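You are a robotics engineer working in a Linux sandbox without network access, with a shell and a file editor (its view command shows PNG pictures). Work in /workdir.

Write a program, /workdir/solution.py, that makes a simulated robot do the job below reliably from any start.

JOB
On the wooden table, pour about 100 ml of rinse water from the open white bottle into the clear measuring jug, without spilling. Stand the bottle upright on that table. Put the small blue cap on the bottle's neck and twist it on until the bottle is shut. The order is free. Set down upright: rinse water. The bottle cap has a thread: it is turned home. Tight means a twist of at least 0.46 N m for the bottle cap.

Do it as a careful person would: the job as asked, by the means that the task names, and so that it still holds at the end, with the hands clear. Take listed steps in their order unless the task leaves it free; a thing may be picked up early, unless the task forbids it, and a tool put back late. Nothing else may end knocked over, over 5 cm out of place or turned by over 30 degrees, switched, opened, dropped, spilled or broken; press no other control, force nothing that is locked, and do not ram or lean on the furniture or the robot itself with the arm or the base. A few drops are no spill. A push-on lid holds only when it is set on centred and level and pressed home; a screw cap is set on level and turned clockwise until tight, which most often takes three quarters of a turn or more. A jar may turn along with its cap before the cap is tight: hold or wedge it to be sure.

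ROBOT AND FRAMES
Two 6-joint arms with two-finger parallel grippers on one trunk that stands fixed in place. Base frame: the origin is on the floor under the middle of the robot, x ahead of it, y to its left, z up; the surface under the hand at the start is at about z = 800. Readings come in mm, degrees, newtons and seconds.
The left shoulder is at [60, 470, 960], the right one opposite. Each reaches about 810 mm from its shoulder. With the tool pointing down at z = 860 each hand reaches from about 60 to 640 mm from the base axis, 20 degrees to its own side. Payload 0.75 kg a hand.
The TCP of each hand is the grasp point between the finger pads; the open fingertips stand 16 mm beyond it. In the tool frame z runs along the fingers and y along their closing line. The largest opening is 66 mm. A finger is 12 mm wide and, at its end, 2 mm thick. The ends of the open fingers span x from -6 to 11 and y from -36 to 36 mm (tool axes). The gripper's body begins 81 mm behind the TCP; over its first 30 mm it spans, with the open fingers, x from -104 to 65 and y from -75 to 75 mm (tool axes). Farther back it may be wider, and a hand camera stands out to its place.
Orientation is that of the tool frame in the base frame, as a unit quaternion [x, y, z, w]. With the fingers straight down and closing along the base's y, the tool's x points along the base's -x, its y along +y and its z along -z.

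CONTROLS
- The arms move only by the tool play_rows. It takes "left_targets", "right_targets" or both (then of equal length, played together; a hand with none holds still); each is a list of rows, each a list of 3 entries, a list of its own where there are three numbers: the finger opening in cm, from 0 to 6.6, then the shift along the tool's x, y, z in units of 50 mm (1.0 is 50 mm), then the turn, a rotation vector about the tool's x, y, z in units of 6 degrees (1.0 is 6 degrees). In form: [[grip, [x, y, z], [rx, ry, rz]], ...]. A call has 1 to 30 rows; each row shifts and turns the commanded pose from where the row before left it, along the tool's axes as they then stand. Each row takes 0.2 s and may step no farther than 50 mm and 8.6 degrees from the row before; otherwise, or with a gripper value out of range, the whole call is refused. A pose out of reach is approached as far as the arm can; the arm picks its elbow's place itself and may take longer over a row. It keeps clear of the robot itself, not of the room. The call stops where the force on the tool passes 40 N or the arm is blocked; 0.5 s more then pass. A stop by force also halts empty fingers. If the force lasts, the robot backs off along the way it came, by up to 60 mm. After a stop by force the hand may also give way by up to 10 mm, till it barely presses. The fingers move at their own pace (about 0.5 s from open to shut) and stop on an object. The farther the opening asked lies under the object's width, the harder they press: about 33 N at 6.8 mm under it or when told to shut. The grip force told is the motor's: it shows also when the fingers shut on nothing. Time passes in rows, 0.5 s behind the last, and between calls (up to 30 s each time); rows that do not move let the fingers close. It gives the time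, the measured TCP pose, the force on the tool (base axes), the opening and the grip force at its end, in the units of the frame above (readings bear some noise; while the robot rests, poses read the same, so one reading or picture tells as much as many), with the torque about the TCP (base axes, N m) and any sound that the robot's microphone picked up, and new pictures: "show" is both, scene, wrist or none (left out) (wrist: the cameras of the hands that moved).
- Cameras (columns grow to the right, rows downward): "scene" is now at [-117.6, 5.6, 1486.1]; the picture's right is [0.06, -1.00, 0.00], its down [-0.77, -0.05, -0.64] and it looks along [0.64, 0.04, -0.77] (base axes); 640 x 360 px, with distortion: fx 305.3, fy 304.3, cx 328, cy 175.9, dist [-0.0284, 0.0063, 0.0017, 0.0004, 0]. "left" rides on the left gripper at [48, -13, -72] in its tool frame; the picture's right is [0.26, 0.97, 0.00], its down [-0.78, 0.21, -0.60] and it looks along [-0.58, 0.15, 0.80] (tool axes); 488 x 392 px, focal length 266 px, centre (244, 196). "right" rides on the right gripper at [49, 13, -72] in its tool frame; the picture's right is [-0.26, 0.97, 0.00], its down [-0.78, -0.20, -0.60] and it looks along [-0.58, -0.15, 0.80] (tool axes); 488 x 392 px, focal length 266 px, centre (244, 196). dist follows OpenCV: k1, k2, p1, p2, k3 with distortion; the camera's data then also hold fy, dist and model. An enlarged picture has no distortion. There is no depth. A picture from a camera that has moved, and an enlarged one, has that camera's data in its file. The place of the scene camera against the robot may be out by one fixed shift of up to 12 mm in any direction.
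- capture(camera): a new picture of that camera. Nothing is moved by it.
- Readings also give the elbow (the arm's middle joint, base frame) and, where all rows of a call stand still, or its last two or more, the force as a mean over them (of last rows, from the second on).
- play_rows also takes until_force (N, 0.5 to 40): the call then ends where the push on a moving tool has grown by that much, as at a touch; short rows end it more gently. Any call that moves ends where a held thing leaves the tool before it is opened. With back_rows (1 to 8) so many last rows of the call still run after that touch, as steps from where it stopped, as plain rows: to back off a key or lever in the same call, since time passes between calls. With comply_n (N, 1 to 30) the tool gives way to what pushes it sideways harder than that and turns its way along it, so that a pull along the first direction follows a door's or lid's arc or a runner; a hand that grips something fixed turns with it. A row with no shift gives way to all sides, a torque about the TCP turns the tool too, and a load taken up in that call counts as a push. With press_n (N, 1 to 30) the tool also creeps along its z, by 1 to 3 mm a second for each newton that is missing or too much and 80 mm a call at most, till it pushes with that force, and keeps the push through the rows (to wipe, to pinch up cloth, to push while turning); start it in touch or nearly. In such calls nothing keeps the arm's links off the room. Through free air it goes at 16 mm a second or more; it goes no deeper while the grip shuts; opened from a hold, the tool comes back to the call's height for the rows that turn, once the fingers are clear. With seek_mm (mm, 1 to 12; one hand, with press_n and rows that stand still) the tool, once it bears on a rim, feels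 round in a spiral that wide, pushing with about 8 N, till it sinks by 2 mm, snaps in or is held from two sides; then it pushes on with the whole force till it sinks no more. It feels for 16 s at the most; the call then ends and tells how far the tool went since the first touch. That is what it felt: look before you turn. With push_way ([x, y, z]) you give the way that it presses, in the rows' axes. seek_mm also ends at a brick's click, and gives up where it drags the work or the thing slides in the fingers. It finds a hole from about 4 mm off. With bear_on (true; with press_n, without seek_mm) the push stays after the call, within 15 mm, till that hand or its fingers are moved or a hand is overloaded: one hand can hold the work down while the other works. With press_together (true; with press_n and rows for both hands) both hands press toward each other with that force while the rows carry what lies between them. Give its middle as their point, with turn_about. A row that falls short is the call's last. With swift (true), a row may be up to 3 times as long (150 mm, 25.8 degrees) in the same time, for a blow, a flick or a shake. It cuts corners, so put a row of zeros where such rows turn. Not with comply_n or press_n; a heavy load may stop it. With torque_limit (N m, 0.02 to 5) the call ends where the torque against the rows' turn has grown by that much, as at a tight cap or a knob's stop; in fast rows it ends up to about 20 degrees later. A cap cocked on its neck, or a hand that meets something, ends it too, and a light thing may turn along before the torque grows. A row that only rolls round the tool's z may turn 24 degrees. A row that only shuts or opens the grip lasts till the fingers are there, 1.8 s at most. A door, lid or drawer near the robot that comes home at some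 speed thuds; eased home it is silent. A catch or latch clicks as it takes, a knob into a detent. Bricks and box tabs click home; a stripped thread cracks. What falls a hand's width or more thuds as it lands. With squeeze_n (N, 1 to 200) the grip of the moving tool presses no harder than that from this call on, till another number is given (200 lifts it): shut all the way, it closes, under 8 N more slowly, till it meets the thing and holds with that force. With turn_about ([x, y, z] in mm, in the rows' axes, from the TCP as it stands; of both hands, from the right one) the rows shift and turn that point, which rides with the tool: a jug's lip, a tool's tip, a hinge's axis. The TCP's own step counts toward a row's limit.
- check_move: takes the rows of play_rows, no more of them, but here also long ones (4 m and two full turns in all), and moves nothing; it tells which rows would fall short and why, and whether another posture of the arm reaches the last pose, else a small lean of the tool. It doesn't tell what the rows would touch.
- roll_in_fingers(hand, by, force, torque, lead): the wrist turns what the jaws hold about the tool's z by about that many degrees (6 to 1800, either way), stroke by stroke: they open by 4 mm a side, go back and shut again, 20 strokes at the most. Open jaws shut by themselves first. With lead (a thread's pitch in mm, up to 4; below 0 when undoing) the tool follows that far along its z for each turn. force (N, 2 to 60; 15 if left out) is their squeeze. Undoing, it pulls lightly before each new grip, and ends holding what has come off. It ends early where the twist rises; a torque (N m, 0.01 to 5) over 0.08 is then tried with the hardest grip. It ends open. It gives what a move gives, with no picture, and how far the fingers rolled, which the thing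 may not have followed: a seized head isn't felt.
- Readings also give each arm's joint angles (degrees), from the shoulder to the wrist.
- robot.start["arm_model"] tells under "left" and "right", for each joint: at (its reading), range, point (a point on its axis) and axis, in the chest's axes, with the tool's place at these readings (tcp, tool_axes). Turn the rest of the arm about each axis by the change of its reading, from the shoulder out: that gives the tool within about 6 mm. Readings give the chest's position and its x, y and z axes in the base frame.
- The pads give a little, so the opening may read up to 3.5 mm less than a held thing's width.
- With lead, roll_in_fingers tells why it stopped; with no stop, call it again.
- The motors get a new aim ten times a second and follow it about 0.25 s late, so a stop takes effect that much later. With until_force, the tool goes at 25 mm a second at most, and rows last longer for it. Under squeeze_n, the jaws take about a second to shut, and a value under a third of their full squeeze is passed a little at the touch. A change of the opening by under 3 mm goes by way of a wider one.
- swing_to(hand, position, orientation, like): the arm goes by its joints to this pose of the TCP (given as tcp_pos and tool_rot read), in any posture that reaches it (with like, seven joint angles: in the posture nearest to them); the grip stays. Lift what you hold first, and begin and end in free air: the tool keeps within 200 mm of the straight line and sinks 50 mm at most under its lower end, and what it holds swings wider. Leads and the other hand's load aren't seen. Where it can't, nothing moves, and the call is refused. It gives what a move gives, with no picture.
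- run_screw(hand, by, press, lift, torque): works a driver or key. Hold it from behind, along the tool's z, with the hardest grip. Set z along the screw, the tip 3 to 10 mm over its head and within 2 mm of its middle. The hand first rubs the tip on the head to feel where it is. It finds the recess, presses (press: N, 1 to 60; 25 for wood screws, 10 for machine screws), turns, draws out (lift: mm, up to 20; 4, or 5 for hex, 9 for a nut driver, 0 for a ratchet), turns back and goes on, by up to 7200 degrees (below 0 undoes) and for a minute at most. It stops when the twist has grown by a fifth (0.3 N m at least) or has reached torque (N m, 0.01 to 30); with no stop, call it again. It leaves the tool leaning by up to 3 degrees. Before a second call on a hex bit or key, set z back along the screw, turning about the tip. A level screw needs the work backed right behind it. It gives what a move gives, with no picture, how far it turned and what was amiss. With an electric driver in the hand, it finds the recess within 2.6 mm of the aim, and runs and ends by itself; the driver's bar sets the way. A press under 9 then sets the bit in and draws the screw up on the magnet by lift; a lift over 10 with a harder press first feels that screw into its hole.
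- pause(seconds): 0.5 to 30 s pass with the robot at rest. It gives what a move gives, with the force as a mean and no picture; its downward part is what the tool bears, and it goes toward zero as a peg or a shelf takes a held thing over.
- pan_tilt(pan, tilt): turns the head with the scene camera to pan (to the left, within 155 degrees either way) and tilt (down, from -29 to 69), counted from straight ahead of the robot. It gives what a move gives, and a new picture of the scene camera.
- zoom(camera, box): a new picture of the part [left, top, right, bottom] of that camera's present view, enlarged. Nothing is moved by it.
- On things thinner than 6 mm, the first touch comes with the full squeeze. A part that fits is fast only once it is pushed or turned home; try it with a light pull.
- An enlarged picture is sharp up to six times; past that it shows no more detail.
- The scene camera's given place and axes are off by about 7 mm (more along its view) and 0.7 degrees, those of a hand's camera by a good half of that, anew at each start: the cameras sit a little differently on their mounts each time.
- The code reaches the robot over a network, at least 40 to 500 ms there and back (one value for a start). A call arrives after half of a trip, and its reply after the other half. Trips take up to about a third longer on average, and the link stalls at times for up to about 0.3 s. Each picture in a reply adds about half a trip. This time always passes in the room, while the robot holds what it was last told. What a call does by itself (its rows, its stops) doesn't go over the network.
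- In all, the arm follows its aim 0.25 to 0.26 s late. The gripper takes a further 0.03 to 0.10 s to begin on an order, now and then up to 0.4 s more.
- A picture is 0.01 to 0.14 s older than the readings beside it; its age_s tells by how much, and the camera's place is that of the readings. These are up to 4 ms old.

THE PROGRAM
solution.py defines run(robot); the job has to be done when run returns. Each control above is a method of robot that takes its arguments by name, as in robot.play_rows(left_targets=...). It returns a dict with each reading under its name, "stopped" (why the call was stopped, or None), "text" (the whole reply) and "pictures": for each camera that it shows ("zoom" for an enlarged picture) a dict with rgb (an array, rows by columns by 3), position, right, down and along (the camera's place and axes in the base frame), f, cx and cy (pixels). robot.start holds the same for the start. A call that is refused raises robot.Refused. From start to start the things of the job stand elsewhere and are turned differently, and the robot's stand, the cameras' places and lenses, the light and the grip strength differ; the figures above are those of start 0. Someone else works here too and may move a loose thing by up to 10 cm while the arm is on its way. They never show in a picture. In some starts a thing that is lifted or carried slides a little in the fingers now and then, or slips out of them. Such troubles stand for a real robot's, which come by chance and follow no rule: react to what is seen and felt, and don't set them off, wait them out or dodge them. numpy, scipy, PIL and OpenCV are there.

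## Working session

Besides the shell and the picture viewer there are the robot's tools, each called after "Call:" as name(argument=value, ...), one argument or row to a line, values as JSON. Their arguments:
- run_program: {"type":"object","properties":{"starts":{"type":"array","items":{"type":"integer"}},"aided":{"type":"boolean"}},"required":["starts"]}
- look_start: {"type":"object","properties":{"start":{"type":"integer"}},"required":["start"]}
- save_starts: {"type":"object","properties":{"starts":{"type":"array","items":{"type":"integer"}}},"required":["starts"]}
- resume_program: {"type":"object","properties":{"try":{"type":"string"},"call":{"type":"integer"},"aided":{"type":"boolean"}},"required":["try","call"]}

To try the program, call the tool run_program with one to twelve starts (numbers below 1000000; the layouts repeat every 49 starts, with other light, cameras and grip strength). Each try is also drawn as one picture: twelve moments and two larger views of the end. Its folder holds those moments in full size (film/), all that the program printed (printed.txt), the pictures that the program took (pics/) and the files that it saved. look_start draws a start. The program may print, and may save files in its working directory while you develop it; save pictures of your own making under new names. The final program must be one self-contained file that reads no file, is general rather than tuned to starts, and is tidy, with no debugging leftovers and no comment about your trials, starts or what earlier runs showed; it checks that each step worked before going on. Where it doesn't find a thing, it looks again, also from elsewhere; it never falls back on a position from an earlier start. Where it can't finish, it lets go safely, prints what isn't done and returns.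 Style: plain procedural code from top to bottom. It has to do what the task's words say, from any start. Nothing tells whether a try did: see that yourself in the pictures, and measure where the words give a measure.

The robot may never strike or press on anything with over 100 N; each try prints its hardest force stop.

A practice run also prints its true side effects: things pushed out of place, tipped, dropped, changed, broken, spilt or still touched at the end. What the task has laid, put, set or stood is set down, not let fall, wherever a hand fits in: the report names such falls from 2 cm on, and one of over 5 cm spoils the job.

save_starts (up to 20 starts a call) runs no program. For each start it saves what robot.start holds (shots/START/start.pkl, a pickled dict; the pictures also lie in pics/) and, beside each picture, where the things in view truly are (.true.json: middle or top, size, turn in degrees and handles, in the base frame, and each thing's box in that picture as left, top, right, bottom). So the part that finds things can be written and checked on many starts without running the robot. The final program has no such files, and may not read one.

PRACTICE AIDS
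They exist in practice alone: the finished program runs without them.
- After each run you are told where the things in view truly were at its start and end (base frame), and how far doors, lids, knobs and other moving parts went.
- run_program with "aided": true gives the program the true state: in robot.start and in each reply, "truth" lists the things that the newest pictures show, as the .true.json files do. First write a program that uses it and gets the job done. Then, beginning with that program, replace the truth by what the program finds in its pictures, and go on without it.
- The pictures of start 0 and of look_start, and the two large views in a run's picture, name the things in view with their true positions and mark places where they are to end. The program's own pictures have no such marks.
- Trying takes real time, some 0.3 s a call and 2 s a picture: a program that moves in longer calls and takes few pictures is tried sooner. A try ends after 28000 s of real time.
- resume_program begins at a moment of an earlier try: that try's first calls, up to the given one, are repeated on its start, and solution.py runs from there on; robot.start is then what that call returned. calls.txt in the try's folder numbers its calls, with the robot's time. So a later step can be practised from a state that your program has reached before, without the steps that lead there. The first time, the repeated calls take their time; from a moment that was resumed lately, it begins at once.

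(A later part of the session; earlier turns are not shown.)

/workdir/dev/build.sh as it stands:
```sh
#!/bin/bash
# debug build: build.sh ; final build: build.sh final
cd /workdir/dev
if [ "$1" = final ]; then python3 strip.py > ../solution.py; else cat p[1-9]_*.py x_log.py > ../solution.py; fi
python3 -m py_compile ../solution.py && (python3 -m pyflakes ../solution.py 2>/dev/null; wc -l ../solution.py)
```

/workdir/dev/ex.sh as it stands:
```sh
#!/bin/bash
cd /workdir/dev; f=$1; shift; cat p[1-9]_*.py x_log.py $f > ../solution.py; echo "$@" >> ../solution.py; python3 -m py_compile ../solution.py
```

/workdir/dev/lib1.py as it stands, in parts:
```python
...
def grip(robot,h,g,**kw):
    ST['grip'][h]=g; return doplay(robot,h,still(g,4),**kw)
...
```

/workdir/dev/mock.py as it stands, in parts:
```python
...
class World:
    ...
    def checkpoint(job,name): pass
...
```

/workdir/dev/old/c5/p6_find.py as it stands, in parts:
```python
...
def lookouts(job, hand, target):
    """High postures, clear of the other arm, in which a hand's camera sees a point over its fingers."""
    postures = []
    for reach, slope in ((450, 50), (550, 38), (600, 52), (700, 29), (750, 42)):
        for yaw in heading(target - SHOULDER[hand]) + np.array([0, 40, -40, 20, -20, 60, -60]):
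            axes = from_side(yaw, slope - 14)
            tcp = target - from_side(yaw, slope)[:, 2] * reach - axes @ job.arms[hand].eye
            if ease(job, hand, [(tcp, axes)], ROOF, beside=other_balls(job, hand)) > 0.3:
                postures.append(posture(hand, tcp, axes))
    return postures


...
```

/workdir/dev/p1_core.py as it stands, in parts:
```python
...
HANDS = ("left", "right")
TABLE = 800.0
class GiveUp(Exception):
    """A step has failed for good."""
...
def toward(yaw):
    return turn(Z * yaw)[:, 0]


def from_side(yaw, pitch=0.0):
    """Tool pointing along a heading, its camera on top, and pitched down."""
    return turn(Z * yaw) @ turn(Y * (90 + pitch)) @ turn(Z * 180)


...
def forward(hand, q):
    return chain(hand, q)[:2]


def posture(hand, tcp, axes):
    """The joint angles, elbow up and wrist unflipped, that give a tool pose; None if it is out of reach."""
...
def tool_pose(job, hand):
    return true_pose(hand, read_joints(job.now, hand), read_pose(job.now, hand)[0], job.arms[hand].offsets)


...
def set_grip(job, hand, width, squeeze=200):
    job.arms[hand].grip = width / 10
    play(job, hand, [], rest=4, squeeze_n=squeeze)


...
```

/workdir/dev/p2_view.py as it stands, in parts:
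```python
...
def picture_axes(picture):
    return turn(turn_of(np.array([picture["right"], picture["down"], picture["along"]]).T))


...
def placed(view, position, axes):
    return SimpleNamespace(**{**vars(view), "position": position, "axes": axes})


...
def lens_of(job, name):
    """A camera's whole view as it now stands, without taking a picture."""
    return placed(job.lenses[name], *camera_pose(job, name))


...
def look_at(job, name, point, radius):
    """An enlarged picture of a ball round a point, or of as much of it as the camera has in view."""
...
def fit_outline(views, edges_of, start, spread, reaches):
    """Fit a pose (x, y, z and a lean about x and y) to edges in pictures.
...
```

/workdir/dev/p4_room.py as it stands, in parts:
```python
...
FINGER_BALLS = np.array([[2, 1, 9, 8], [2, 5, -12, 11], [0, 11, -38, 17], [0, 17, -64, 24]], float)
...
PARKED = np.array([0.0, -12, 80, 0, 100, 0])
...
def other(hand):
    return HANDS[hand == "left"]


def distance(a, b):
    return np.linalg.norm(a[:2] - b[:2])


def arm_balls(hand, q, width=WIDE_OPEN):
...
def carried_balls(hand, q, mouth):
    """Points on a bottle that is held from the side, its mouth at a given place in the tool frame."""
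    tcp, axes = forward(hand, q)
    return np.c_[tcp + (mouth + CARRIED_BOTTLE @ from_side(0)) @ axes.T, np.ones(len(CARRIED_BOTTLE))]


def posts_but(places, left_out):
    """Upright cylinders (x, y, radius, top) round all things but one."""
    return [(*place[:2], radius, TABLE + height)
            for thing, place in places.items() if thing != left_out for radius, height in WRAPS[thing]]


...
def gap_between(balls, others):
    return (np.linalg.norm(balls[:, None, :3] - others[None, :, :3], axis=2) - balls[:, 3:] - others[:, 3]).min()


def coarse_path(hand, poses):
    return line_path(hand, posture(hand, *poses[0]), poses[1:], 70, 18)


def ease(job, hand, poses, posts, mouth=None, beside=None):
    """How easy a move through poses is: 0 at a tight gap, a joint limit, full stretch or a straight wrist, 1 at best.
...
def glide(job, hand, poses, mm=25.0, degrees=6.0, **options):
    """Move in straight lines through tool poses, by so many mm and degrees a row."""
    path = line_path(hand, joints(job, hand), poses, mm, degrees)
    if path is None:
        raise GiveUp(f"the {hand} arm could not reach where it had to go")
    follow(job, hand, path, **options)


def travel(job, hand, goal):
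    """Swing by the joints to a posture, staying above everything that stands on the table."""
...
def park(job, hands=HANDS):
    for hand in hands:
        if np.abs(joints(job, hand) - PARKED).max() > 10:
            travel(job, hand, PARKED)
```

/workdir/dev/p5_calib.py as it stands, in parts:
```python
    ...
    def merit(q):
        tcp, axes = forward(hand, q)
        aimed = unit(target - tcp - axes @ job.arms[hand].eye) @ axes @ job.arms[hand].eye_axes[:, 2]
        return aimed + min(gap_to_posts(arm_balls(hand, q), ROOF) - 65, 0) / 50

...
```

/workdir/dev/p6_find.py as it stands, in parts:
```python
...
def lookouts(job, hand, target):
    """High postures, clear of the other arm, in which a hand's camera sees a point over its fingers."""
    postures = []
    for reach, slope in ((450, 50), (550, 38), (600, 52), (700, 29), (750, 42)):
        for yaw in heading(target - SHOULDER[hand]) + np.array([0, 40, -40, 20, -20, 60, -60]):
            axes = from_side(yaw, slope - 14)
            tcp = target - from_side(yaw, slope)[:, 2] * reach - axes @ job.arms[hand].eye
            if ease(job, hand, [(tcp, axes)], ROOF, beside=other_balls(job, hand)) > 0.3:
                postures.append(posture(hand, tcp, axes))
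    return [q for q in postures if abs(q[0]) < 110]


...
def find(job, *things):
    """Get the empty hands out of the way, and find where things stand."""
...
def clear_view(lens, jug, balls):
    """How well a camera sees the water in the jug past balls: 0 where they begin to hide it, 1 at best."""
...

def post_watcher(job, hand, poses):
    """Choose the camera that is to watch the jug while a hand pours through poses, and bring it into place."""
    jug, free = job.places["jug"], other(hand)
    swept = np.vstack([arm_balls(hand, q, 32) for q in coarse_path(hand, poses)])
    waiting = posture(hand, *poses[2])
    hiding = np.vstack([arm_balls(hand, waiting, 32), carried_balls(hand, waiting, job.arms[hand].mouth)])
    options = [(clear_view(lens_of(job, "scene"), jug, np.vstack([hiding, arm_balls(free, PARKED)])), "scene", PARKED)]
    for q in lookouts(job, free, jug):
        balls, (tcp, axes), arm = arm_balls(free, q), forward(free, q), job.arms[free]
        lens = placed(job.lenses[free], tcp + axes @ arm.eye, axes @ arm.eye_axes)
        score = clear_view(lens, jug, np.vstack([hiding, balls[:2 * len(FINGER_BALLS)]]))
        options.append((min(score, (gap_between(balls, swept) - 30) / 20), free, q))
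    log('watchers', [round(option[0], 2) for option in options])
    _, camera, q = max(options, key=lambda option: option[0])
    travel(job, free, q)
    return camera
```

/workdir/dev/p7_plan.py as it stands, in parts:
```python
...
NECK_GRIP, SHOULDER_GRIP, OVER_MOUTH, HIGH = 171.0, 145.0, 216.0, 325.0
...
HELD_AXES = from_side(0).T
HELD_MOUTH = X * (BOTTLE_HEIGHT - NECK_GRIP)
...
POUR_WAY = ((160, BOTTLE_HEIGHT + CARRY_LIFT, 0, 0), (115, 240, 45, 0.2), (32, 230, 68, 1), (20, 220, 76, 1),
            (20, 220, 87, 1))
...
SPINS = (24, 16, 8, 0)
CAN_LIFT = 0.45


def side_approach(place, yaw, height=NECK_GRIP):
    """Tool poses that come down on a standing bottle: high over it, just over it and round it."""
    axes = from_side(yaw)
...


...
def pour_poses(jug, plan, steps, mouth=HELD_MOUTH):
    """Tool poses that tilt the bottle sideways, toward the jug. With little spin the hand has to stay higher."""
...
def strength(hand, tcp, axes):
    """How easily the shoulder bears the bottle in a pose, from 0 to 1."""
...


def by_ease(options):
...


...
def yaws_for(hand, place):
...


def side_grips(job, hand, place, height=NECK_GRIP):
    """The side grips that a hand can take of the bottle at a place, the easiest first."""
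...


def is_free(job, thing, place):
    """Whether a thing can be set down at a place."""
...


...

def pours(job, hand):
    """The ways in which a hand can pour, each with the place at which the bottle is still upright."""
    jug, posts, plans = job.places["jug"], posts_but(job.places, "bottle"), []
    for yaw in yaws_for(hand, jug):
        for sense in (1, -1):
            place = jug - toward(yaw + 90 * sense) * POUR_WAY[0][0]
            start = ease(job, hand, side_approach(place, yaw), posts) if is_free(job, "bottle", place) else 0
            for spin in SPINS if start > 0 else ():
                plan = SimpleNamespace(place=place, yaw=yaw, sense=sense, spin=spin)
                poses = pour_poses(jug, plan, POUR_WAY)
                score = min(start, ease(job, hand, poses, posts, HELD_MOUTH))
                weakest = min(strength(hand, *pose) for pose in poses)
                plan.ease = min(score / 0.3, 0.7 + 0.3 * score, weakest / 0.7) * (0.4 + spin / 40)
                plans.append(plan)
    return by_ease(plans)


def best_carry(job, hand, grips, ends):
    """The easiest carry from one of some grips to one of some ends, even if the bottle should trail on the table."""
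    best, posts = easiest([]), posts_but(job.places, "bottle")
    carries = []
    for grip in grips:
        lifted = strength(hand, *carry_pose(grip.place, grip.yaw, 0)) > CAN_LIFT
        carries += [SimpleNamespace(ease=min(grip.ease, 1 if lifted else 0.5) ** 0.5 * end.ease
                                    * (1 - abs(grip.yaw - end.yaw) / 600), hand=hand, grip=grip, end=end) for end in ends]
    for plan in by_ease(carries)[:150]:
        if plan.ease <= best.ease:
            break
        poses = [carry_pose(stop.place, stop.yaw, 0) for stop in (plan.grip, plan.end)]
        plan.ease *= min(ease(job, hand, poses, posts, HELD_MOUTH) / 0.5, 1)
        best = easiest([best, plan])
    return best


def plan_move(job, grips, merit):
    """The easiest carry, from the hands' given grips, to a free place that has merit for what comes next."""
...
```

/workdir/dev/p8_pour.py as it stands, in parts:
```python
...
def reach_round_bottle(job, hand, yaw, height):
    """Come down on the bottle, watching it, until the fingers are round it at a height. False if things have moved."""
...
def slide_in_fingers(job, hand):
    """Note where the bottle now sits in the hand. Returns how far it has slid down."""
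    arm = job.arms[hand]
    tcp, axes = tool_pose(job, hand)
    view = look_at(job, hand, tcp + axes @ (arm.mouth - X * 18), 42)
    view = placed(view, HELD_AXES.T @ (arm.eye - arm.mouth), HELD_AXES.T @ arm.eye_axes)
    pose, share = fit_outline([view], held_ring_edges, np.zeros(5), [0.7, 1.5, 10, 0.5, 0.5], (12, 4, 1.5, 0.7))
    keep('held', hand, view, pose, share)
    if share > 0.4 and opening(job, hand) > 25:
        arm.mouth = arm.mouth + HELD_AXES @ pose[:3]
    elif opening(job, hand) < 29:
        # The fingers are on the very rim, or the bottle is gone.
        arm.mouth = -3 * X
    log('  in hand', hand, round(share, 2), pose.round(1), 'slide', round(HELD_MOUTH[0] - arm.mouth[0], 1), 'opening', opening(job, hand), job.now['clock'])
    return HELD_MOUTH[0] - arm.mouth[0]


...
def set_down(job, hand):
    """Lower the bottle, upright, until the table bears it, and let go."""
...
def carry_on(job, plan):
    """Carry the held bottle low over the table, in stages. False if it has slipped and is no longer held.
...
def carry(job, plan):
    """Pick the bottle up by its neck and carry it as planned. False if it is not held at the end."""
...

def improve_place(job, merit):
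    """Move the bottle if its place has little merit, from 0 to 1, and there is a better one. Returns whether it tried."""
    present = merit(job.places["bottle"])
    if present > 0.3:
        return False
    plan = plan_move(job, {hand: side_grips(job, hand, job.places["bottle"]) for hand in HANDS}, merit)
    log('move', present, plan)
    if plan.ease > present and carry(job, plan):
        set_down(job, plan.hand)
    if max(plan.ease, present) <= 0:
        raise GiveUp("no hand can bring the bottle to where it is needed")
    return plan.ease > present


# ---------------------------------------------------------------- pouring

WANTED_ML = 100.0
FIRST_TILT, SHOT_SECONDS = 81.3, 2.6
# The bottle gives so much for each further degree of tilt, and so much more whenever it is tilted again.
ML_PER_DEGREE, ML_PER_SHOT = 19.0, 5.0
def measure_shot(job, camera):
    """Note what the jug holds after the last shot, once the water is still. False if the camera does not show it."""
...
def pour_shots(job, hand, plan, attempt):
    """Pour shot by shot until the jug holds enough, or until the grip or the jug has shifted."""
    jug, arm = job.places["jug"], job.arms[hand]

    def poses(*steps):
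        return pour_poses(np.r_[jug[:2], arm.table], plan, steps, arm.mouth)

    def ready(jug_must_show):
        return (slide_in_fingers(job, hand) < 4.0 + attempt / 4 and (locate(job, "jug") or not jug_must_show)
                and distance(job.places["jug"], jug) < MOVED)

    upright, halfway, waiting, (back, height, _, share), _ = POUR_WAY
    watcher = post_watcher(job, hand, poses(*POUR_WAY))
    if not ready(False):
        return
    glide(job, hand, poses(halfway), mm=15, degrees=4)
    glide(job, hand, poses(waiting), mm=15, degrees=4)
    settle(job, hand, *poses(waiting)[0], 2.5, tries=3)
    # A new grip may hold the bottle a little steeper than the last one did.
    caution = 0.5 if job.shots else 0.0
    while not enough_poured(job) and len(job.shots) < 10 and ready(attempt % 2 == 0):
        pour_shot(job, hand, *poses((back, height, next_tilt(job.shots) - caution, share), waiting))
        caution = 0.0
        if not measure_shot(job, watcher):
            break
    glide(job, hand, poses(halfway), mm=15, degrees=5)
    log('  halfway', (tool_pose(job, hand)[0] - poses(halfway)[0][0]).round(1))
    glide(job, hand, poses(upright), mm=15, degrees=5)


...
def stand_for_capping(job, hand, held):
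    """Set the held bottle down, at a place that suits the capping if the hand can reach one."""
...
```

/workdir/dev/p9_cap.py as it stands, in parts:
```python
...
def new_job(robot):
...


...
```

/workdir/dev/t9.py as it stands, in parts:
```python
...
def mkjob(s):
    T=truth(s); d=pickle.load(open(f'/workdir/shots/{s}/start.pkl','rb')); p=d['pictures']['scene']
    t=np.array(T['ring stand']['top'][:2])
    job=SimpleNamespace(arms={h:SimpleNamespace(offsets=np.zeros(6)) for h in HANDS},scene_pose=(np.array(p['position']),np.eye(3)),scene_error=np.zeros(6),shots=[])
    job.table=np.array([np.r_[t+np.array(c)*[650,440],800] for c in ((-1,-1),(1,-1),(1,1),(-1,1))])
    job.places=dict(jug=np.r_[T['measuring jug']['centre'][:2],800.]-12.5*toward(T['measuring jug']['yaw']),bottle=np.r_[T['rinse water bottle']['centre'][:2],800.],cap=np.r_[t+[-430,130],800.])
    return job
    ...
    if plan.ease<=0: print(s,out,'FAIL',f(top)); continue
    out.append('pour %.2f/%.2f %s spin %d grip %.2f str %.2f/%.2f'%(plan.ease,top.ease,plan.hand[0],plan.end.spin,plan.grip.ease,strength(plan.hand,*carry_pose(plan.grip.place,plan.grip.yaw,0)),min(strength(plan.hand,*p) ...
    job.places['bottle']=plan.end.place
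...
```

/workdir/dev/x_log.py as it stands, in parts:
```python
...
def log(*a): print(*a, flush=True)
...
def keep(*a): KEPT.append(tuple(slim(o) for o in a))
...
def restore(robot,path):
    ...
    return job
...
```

```bash
cd /workdir/dev; python3 - <<'E'
def sub(f,a,b,n=1):
    s=open(f).read(); assert a in s,(f,a); open(f,'w').write(s.replace(a,b,n))
s=open('p8_pour.py').read()
a=s.index('def improve_place'); b=s.index('# ---------------------------------------------------------------- pouring')
s=s[:a]+'''def improve_place(job, merit):
    """Move the bottle if its place has little merit, from 0 to 1, and there is a better one. Returns whether it tried."""
    start = job.places["bottle"]
    present = merit(start)
    if present > 0.3:
        return False
    grips = {hand: side_grips(job, hand, start) for hand in HANDS}
    plan = plan_move(job, grips, merit)
    if max(plan.ease, present) <= 0:
        plan = plan_move(job, grips, lambda place: (distance(start, MIDWAY) - distance(place, MIDWAY) - 30) / 150)
    log('move', present, plan)
    if max(plan.ease, present) <= 0:
        raise GiveUp("no hand can bring the bottle to where it is needed")
    if plan.ease > present and carry(job, plan):
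        set_down(job, plan.hand)
    return plan.ease > present


'''+s[b:]
open('p8_pour.py','w').write(s)
sub('p7_plan.py','CAN_LIFT = 0.45\n','CAN_LIFT = 0.45\n# A place that both hands reach with ease.\nMIDWAY = np.array([420.0, 40, TABLE])\n')
E
./build.sh; python3 mock.py 0 47; grep -E "^move|^stand" /tmp/mock47.txt | cut -c1-330
```

```text
1717 ../solution.py
47 Done: about 96 ml are poured, the bottle stands upright and  | t 276 calls 136 cpu 42 gap 13 jug grips 3 1 []
stand namespace(ease=0.0)
move 0.0 namespace(ease=0.57505812298146, hand='right', grip=namespace(ease=1.0, place=array([ 503.45488017, -173.76909152,  800.        ]), yaw=103.74319574566326), end=namespace(ease=0.5756320867682185, place=array([500., -40., 800.]), yaw=104.3414568224364))
move 0.0 namespace(ease=0.7599584317948544, hand='left', grip=namespace(ease=0.823069117910548, place=array([500., -40., 800.]), yaw=-29.214178522734038), end=namespace(ease=0.8445514559028897, place=array([340.,  80., 800.]), yaw=-24.323591778138017))
```

```bash
cd /workdir/dev; cat > e23.py <<'E'


def experiment(robot):
    global SPINS, slide_in_fingers, pour_shot
    job=restore(robot,'/workdir/runs/030_start3/calibrated.pkl'); SPINS=(SPIN,)
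    for arm in job.arms.values(): arm.mouth=None; arm.table=TABLE
    find(job,'bottle','jug','cap'); h='right'; arm=job.arms[h]
    plan=best_carry(job,h,side_grips(job,h,job.places['bottle']),pours(job,h)); print(plan)
    real=slide_in_fingers; slide_in_fingers=lambda job,hand: real(job,hand)-SLID
    reach_round_bottle(job,h,plan.grip.yaw,NECK_GRIP+SLID); set_grip(job,h,0); arm.mouth=HELD_MOUTH-X*SLID
    carry_on(job,plan)
    shot=pour_shot
    def snap():
        p,R=tool_pose(job,h); m=p+R@arm.mouth
        keep('x',look_at(job,'left',job.places['jug']+Z*90,170)); keep('x',look_at(job,h,m,45)); keep('x',look_at(job,'scene',job.places['jug']+Z*90,170))
    def pour_shot(job,hand,a,b):
        rp=job.robot.pause; n=[0]
        def pause(seconds):
            n[0]+=1
            if n[0]==2: snap()
            return rp(seconds=seconds)
        job.robot.pause=pause; shot(job,hand,a,b); del job.robot.pause
    pour_shots(job,h,plan.end,0); snap()
    park(job,['left']); stand_for_capping(job,h,plan.end); park(job)
    measure_shot(job,'scene'); keep('x',look_at(job,'scene',job.places['jug']+Z*40,120)); keep('x',look_at(job,'scene',job.places['jug']+Y*120,120))
    checkpoint(job,'poured')
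    if KNOCK:
        jug=job.places['jug']; ax=from_side(20,0)
        travel(job,h,posture(h,jug+Z*325+Y*110,ax)); set_grip(job,h,0)
        glide(job,h,[(jug+Z*135+Y*110-X*5,ax)]); glide(job,h,[(jug+Z*135-Y*200,ax)],mm=45,free=False)
        for _ in range(3): job.now=robot.pause(seconds=2)
E
./ex.sh e23.py "SPIN,SLID,KNOCK=16,9,0"
```

```text
(no output)
```

Call:
resume_program(
  try="030_start3",
  call=57,
)

```text
start 3: the program ran to its end; ended at 269 s after 73 calls; force stops 0; side effects: none; picture: runs/036_start3/film.png
truly, at the start (base frame, mm): rinse water bottle middle [418.0, -10.0, 894.0], turned 25.0 degrees; measuring jug middle [433.0, -254.0, 872.0], turned 154.0 degrees; ring stand top [900.0, 50.0, 800.0], turned -90.0 degrees; bottle cap middle [470.0, 180.0, 808.0], turned -90.0 degrees
truly, at the end (base frame, mm): rinse water bottle middle [370.0, 83.0, 894.0], turned 32.0 degrees; measuring jug middle [433.0, -254.0, 872.0], turned 154.0 degrees; ring stand top [900.0, 50.0, 800.0], turned -90.0 degrees
.1  0.1 -0.3] slide 9.1 opening 28.4 195.8
  carried 0 True [-0.1 -0.4  0.6]
  in hand right 0.93 [ 0.4  0.1 -0.5  0.1 -0.2] slide 9.5 opening 28.4 197.2
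  carried 1 True [-0.4  1.5  3.6]
  in hand right 0.93 [ 0.5  0.1 -0.5  0.1 -0.2] slide 10.1 opening 28.4 200.0
watchers [-1.11, -1.42, -0.91, -0.82]
  travel left [  9. -14.  94.  59.  80. 107.] [10]
  in hand right 0.93 [ 0.5  0.1 -0.5  0.1 -0.2] slide 10.6 opening 28.4 205.5
  confirm jug scene 0.38 [ 446.5 -261.4  800. ]
  confirm jug left 0.26 [ 446.6 -260.2  800. ]
  settled right 0 [ 0.2  0.7 -1.6  0.3  0.3 -0.2] [ 0.02 -1.26 -0.17 -0.25  0.1   1.72]
  in hand right 0.63 [ 0.6  0.2 -2.9  0.1 -0.3] slide 13.4 opening 28.5 214.5
  halfway [-0.5 -3.4 -0. ]
  travel left [  0. -12.  80.   0. 100.   0.] [10]
stand namespace(ease=0.8239901684272345, hand='right', grip=namespace(ease=1.0, place=array([ 450.03317049, -101.46142742,  800.        ]), yaw=-1.58771543589965), end=namespace(ease=0.8445514559028897, place=array([340.,  80., 800.]), yaw=13.019769281777144))
  carried 0 True [0.  1.3 0.9]
  in hand right 0.73 [ 0.8  0.3 -0.9  0.1 -0.4] slide 14.3 opening 28.5 232.7
  carried 1 True [-0.  -2.1 -0.1]
  in hand right 0.8 [ 0.8 -0.1 -0.7  0.  -0.4] slide 15.0 opening 28.5 235.2
  carried 2 True [ 0.   0.1 -2. ]
  in hand right 0.73 [ 0.7  0.3 -0.9  0.  -0.4] slide 15.9 opening 28.5 237.5
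  carried 3 True [-0.5  0.9  0.5]
  in hand right 0.87 [ 0.8  0.3 -1.   0.1 -0.5] slide 16.9 opening 28.5 239.9
  settled right 0 [ 0.3 -0.  -2.  -0.4 -0.1 -0.2] [-0.02 -1.23  0.27 -0.8   0.02  0.28]
  down 6 -4.2
  down 11 -4.1
  down 16 -4.3
  travel right [  0. -12.  80.   0. 100.   0.] [10]
  level scene 0.99 [ 445.8 -261.5  800. ] 11.8 0.028 261.9
  level scene 0.99 [ 445.8 -261.5  800. ] 5.1 0.028 264.1
  level scene 0.99 [ 445.8 -261.5  800. ] 13.2 0.027 266.3
  level scene 0.99 [ 445.8 -261.5  800. ] 11.8 0.028 268.6
Traceback (most recent call last):
  File "solution.py", line 1714, in run
    try: (globals().get('experiment') or main)(Counting(robot))
         ~~~~~~~~~~~~~~~~~~~~~~~~~~~~~~~~~~~~~^^^^^^^^^^^^^^^^^
  File "solution.py", line 1742, in experiment
    measure_shot(job,'scene'); keep('x',look_at(job,'scene',job.places['jug']+Z*40,120)); keep('x',look_at(job,'scene',job.places['jug']+Y*120,120))
    ~~~~~~~~~~~~^^^^^^^^^^^^^
  File "solution.py", line 1288, in measure_shot
    job.shots[-1].ml = np.mean(readings[-2:])
    ~~~~~~~~~^^^^
IndexError: list index out of range

cpu 15 wall 140 calls 73
```

```bash
cd /workdir/dev; python3 - <<'E'
def sub(f,a,b,n=1):
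    s=open(f).read(); assert a in s,(f,a); open(f,'w').write(s.replace(a,b,n))
s=open('p6_find.py').read()
a=s.index('def post_watcher')
s=s[:a]+'''def watchers(job, free):
    """The cameras that could watch the jug, each with the posture of the free arm and the parts of it in the way."""
    parked, arm = arm_balls(free, PARKED), job.arms[free]
    options = [SimpleNamespace(camera="scene", q=PARKED, balls=parked, in_way=parked, lens=lens_of(job, "scene"))]
    for q in lookouts(job, free, job.places["jug"]):
        balls, (tcp, axes) = arm_balls(free, q), forward(free, q)
        options.append(SimpleNamespace(camera=free, q=q, balls=balls, in_way=balls[:2 * len(FINGER_BALLS)],
                                       lens=placed(job.lenses[free], tcp + axes @ arm.eye, axes @ arm.eye_axes)))
    return options
'''
s=s.replace("    return [q for q in postures if abs(q[0]) < 110]","    return postures")
open('p6_find.py','w').write(s)
s=open('p7_plan.py').read()
a=s.index('def pours('); b=s.index('def best_carry')
s=s[:a]+'''def best_watcher(job, hand, poses, options):
    """(clearness, camera, posture of the free arm) for watching the jug while a hand waits between two shots."""
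    swept = np.vstack([arm_balls(hand, q, 32) for q in coarse_path(hand, poses)])
    waiting = posture(hand, *poses[2])
    hiding = np.vstack([arm_balls(hand, waiting, 32), carried_balls(hand, waiting, HELD_MOUTH)])
    return max(((min(clear_view(option.lens, job.places["jug"], np.vstack([hiding, option.in_way])),
                     (gap_between(option.balls, swept) - 30) / 20), option.camera, option.q)
                for option in options if option.camera == "scene" or gap_between(option.balls, swept) > 30),
               key=lambda choice: choice[0])


def pours(job, hand):
    """The ways in which a hand can pour, each with the place at which the bottle is still upright."""
    jug, posts, plans = job.places["jug"], posts_but(job.places, "bottle"), []
    cameras = watchers(job, other(hand))
    for yaw in yaws_for(hand, jug):
        for sense in (1, -1):
            place = jug - toward(yaw + 90 * sense) * POUR_WAY[0][0]
            start = ease(job, hand, side_approach(place, yaw), posts) if is_free(job, "bottle", place) else 0
            for spin in SPINS if start > 0 else ():
                plan = SimpleNamespace(place=place, yaw=yaw, sense=sense, spin=spin)
                poses = pour_poses(jug, plan, POUR_WAY)
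                score = min(start, ease(job, hand, poses, posts, HELD_MOUTH))
                if score > 0:
                    clearness, plan.watcher, plan.watching = best_watcher(job, hand, poses, cameras)
                    weakest = min(strength(hand, *pose) for pose in poses)
                    plan.ease = (min(score / 0.3, 0.7 + 0.3 * score, weakest / 0.7) * (0.4 + spin / 40)
                                 * np.clip(0.65 + clearness / 2, 0.4, 1))
                    plan.clearness = log() or clearness
                    plans.append(plan)
    return by_ease(plans)


'''+s[b:]
s=s.replace("plan.clearness = log() or clearness","plan.clearness = clearness")
open('p7_plan.py','w').write(s)
sub('p8_pour.py','''    watcher = post_watcher(job, hand, poses(*POUR_WAY))
''','''    travel(job, other(hand), plan.watching)
''')
sub('p8_pour.py','measure_shot(job, watcher)','measure_shot(job, plan.watcher)')
sub('p8_pour.py','''    view = look_at(job, hand, tcp + axes @ (arm.mouth - X * 18), 42)
    view = placed(view, HELD_AXES.T @ (arm.eye - arm.mouth), HELD_AXES.T @ arm.eye_axes)
    pose, share = fit_outline([view], held_ring_edges, np.zeros(5), [0.7, 1.5, 10, 0.5, 0.5], (12, 4, 1.5, 0.7))''','''    guess = arm.mouth * X
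    view = look_at(job, hand, tcp + axes @ (guess - X * 18), 42)
    view = placed(view, HELD_AXES.T @ (arm.eye - guess), HELD_AXES.T @ arm.eye_axes)
    pose, share = fit_outline([view], held_ring_edges, np.zeros(5), [0.5, 1.5, 10, 0.5, 0.5], (12, 4, 1.5, 0.7))''')
sub('p8_pour.py','arm.mouth = arm.mouth + HELD_AXES @ pose[:3]','arm.mouth = guess + HELD_AXES @ pose[:3]')
sub('t9.py',"job=SimpleNamespace(arms={h:SimpleNamespace(offsets=np.zeros(6)) for h in HANDS},scene_pose=(np.array(p['position']),np.eye(3)),scene_error=np.zeros(6),shots=[])","job=new_job(SimpleNamespace(start=d)); job.scene_pose=(np.array(p['position']),picture_axes(p)); job.now={**d,**{h+'_joint angles':np.insert(PARKED,2,0) for h in HANDS}}")
sub('t9.py',"out.append('pour %.2f/%.2f","out.append('%s %.2f'%(plan.end.watcher,plan.end.clearness)); out.append('pour %.2f/%.2f")
E
(python3 t9.py $(seq 0 2 48) > /tmp/a.txt 2>&1 &  python3 t9.py $(seq 1 2 48) > /tmp/b.txt 2>&1; wait); sort -n /tmp/a.txt /tmp/b.txt | sed 's/reach.*cpu/cpu/'
```

```text
0 left 0.93 | pour 0.19/0.19 r spin 8 grip 1.00 str 0.82/0.23 | stand 0.81 340,80 | cap 0.84 l cpu 10
1 left 0.94 | pour 0.39/0.57 r spin 8 grip 0.58 str -0.36/0.82 | stand 0.80 340,80 | cap 0.84 l cpu 10
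2 left -0.09 | pour 0.60/1.00 r spin 24 grip 1.00 str 1.00/1.00 | stand 0.79 380,120 | cap 0.93 l cpu 4
3 scene 0.57 | pour 0.81/1.00 r spin 24 grip 1.00 str 1.00/0.78 | stand 0.78 340,80 | cap 0.84 l cpu 9
4 left 1.00 | pour 0.65/0.65 r spin 16 grip 1.00 str 1.00/1.00 | stand 0.82 340,80 | cap 0.84 l cpu 10
5 right 1.00 | pour 0.74/1.00 l spin 16 grip 1.00 str 1.00/1.00 | stand 0.66 340,160 | cap 0.67 l cpu 9
6 left 1.00 | pour 0.69/1.00 r spin 24 grip 0.70 str -0.04/0.76 | stand 0.77 380,120 | cap 0.93 l cpu 9
7 MOVE 0.69 l 500,120 | left 1.00 | pour 0.48/0.69 r spin 16 grip 0.57 str -0.37/1.00 | stand 0.35 420,120 | cap 0.51 l cpu 16
8 left 1.00 | pour 1.00/1.00 r spin 24 grip 1.00 str 0.92/1.00 | stand 0.77 380,120 | cap 0.93 l cpu 6
9 left 1.00 | pour 0.94/1.00 r spin 24 grip 0.89 str 0.47/1.00 | stand 0.84 340,80 | cap 0.84 l cpu 7
10 scene 0.83 | pour 0.85/0.97 r spin 24 grip 1.00 str 1.00/0.60 | stand 0.79 340,80 | cap 0.84 l cpu 10
11 left 1.00 | pour 0.46/0.72 r spin 24 grip 0.69 str -0.17/0.70 | stand 0.79 380,120 | cap 0.93 l cpu 9
12 MOVE 0.34 l 380,40 | left 1.00 | pour 0.97/0.97 r spin 24 grip 1.00 str 1.00/0.68 | stand 0.83 340,80 | cap 0.84 l cpu 49
13 left 1.00 | pour 0.94/1.00 r spin 24 grip 1.00 str 0.90/0.79 | stand 0.81 340,80 | cap 0.84 l cpu 9
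14 left 0.89 | pour 0.44/0.64 r spin 16 grip 0.67 str -0.23/1.00 | stand 0.80 340,80 | cap 0.84 l cpu 11
15 left 1.00 | pour 0.68/1.00 r spin 24 grip 0.60 str -0.33/1.00 | stand 0.84 340,80 | cap 0.84 l cpu 5
16 left 1.00 | pour 0.78/0.78 r spin 24 grip 1.00 str 0.88/1.00 | stand 0.84 340,80 | cap 0.84 l cpu 12
17 left 0.22 | pour 0.61/1.00 r spin 24 grip 1.00 str 1.00/0.60 | stand 0.74 380,120 | cap 0.93 l cpu 7
18 left 1.00 | pour 0.47/0.73 r spin 24 grip 0.55 str -0.40/0.77 | stand 0.33 420,120 | cap 0.34 l cpu 8
19 scene 0.93 | pour 0.84/1.00 r spin 24 grip 1.00 str 1.00/1.00 | stand 0.71 380,120 | cap 0.93 l cpu 9
20 left 1.00 | pour 0.58/0.92 r spin 24 grip 0.47 str -0.15/0.85 | stand 0.33 420,120 | cap 0.34 l cpu 7
21 MOVE 0.69 l 500,80 | left 1.00 | pour 0.67/0.96 r spin 24 grip 0.70 str -0.04/0.67 | stand 0.84 340,80 | cap 0.84 l cpu 23
22 right 1.00 | pour 0.27/0.64 l spin 8 grip 1.00 str 1.00/0.32 | stand 0.81 420,160 | cap 0.82 l cpu 10
23 MOVE 0.69 l 420,120 | left 1.00 | pour 0.49/0.71 r spin 16 grip 0.77 str 0.31/1.00 | stand 0.82 340,80 | cap 0.84 l cpu 21
24 MOVE 0.70 l 500,0 | left 1.00 | pour 0.92/0.92 r spin 24 grip 1.00 str 0.68/0.95 | stand 0.84 340,80 | cap 0.84 l cpu 25
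25 right 1.00 | pour 0.66/0.78 l spin 16 grip 1.00 str 1.00/1.00 | stand 0.93 380,120 | cap 0.93 l cpu 9
26 left 1.00 | pour 0.85/1.00 r spin 24 grip 0.81 str 0.49/1.00 | stand 0.84 340,80 | cap 0.84 l cpu 8
27 left 1.00 | pour 0.73/0.74 r spin 16 grip 1.00 str 1.00/1.00 | stand 0.82 340,80 | cap 0.84 l cpu 12
28 MOVE 0.68 l 540,80 | left 0.62 | pour 0.20/0.29 r spin 8 grip 0.64 str -0.28/0.35 | stand 0.80 340,80 | cap 0.84 l cpu 16
29 left 1.00 | pour 0.99/1.00 r spin 24 grip 1.00 str 1.00/0.80 | stand 0.32 420,120 | cap 0.34 l cpu 6
30 MOVE 0.69 l 540,80 | left 1.00 | pour 0.21/0.30 r spin 8 grip 0.64 str -0.28/0.34 | stand 0.35 420,120 | cap 0.51 l cpu 12
31 left 0.69 | pour 0.66/0.69 r spin 16 grip 1.00 str 0.85/1.00 | stand 0.78 380,120 | cap 0.93 l cpu 10
32 MOVE 0.65 l 540,80 | left 1.00 | pour 0.47/0.71 r spin 24 grip 0.64 str -0.28/0.57 | stand 0.80 380,120 | cap 0.93 l cpu 13
33 left 1.00 | pour 0.70/0.71 r spin 16 grip 1.00 str 1.00/1.00 | stand 0.79 380,120 | cap 0.93 l cpu 9
34 right 1.00 | pour 0.42/0.42 l spin 8 grip 1.00 str 1.00/0.49 | stand 0.81 420,160 | cap 0.82 l cpu 8
35 scene 0.61 | pour 0.59/0.97 r spin 24 grip 0.64 str -0.12/0.91 | stand 0.78 340,80 | cap 0.84 l cpu 11
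36 left 1.00 | pour 0.25/0.35 r spin 8 grip 0.68 str -0.19/0.43 | stand 0.81 380,120 | cap 0.93 l cpu 14
37 left 1.00 | pour 0.31/0.92 r spin 24 grip 0.31 str -0.69/0.85 | stand 0.84 340,80 | cap 0.84 l cpu 12
38 scene 0.68 | pour 0.91/0.94 r spin 24 grip 1.00 str 1.00/0.69 | stand 0.74 380,120 | cap 0.93 l cpu 9
39 scene 0.78 | pour 0.86/0.90 r spin 24 grip 1.00 str 1.00/0.73 | stand 0.78 340,80 | cap 0.84 l cpu 12
40 left 1.00 | pour 1.00/1.00 r spin 24 grip 1.00 str 1.00/1.00 | stand 0.83 340,80 | cap 0.84 l cpu 6
41 MOVE 0.66 l 420,80 | left 0.71 | pour 0.93/1.00 r spin 24 grip 1.00 str 0.68/1.00 | stand 0.80 380,120 | cap 0.93 l cpu 20
42 MOVE 0.68 l 540,80 | left 1.00 | pour 0.62/0.91 r spin 24 grip 0.64 str -0.28/0.76 | stand 0.78 380,120 | cap 0.93 l cpu 18
43 left 1.00 | pour 0.94/1.00 r spin 24 grip 0.89 str 0.47/0.88 | stand 0.79 380,120 | cap 0.93 l cpu 5
44 left 1.00 | pour 0.83/1.00 r spin 24 grip 0.81 str 0.52/1.00 | stand 0.65 300,40 | cap 0.65 l cpu 8
45 MOVE 0.69 l 500,0 | left 1.00 | pour 0.99/1.00 r spin 24 grip 1.00 str 0.68/0.83 | stand 0.77 380,120 | cap 0.93 l cpu 20
46 right 1.00 | pour 0.41/1.00 l spin 8 grip 1.00 str 1.00/0.49 | stand 0.93 380,120 | cap 0.93 l cpu 9
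47 left 1.00 | pour 0.95/1.00 r spin 24 grip 0.91 str 0.74/1.00 | stand 0.00  | cap 0.00 - cpu 14
48 left 1.00 | pour 0.22/0.71 r spin 24 grip 0.24 str -0.32/0.33 | stand 0.23 420,120 | cap 0.34 l cpu 8
```

```bash
cd /workdir; ls dev; wc -l dev/p*.py; cat dev/build.sh
```

```text
build.sh
chk.py
e1.py
e10.py
e11.py
e12.py
e13.py
e14.py
e15.py
e16.py
e17.py
e2.py
e20.py
e21.py
e22.py
e23.py
e3.py
e4.py
e5.py
e6.py
e7.py
e8.py
e9.py
ex.sh
fit.py
lay.py
lib0.py
lib1.py
m.png
m0.png
m1.png
mock.py
mont.py
notips.pkl
old
ortho.py
p1_core.py
p2_view.py
p3_shapes.py
p4_room.py
p5_calib.py
p6_find.py
p7_plan.py
p8_pour.py
p9_cap.py
prof.py
reg.py
t1.py
t10.py
t11.py
t12.py
t13.py
t14.py
t15.py
t16.py
t17.py
t18.py
t19.py
t2.py
t20.py
t21.py
t22.py
t23.py
t24.py
t25.py
t3.py
t30.py
t31.py
t32.py
t33.py
t34.py
t4.py
t5.py
t6.py
t7.py
t8.py
t9.py
tx.py
v.py
vis.py
x_cap.py
x_common.py
x_log.py
  259 dev/p1_core.py
  173 dev/p2_view.py
  130 dev/p3_shapes.py
  124 dev/p4_room.py
  169 dev/p5_calib.py
  108 dev/p6_find.py
  173 dev/p7_plan.py
  261 dev/p8_pour.py
  296 dev/p9_cap.py
   19 dev/prof.py
 1712 total
#!/bin/bash
# debug build: build.sh ; final build: build.sh final
cd /workdir/dev
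if [ "$1" = final ]; then python3 strip.py > ../solution.py; else cat p[1-9]_*.py x_log.py > ../solution.py; fi
python3 -m py_compile ../solution.py && (python3 -m pyflakes ../solution.py 2>/dev/null; wc -l ../solution.py)
```

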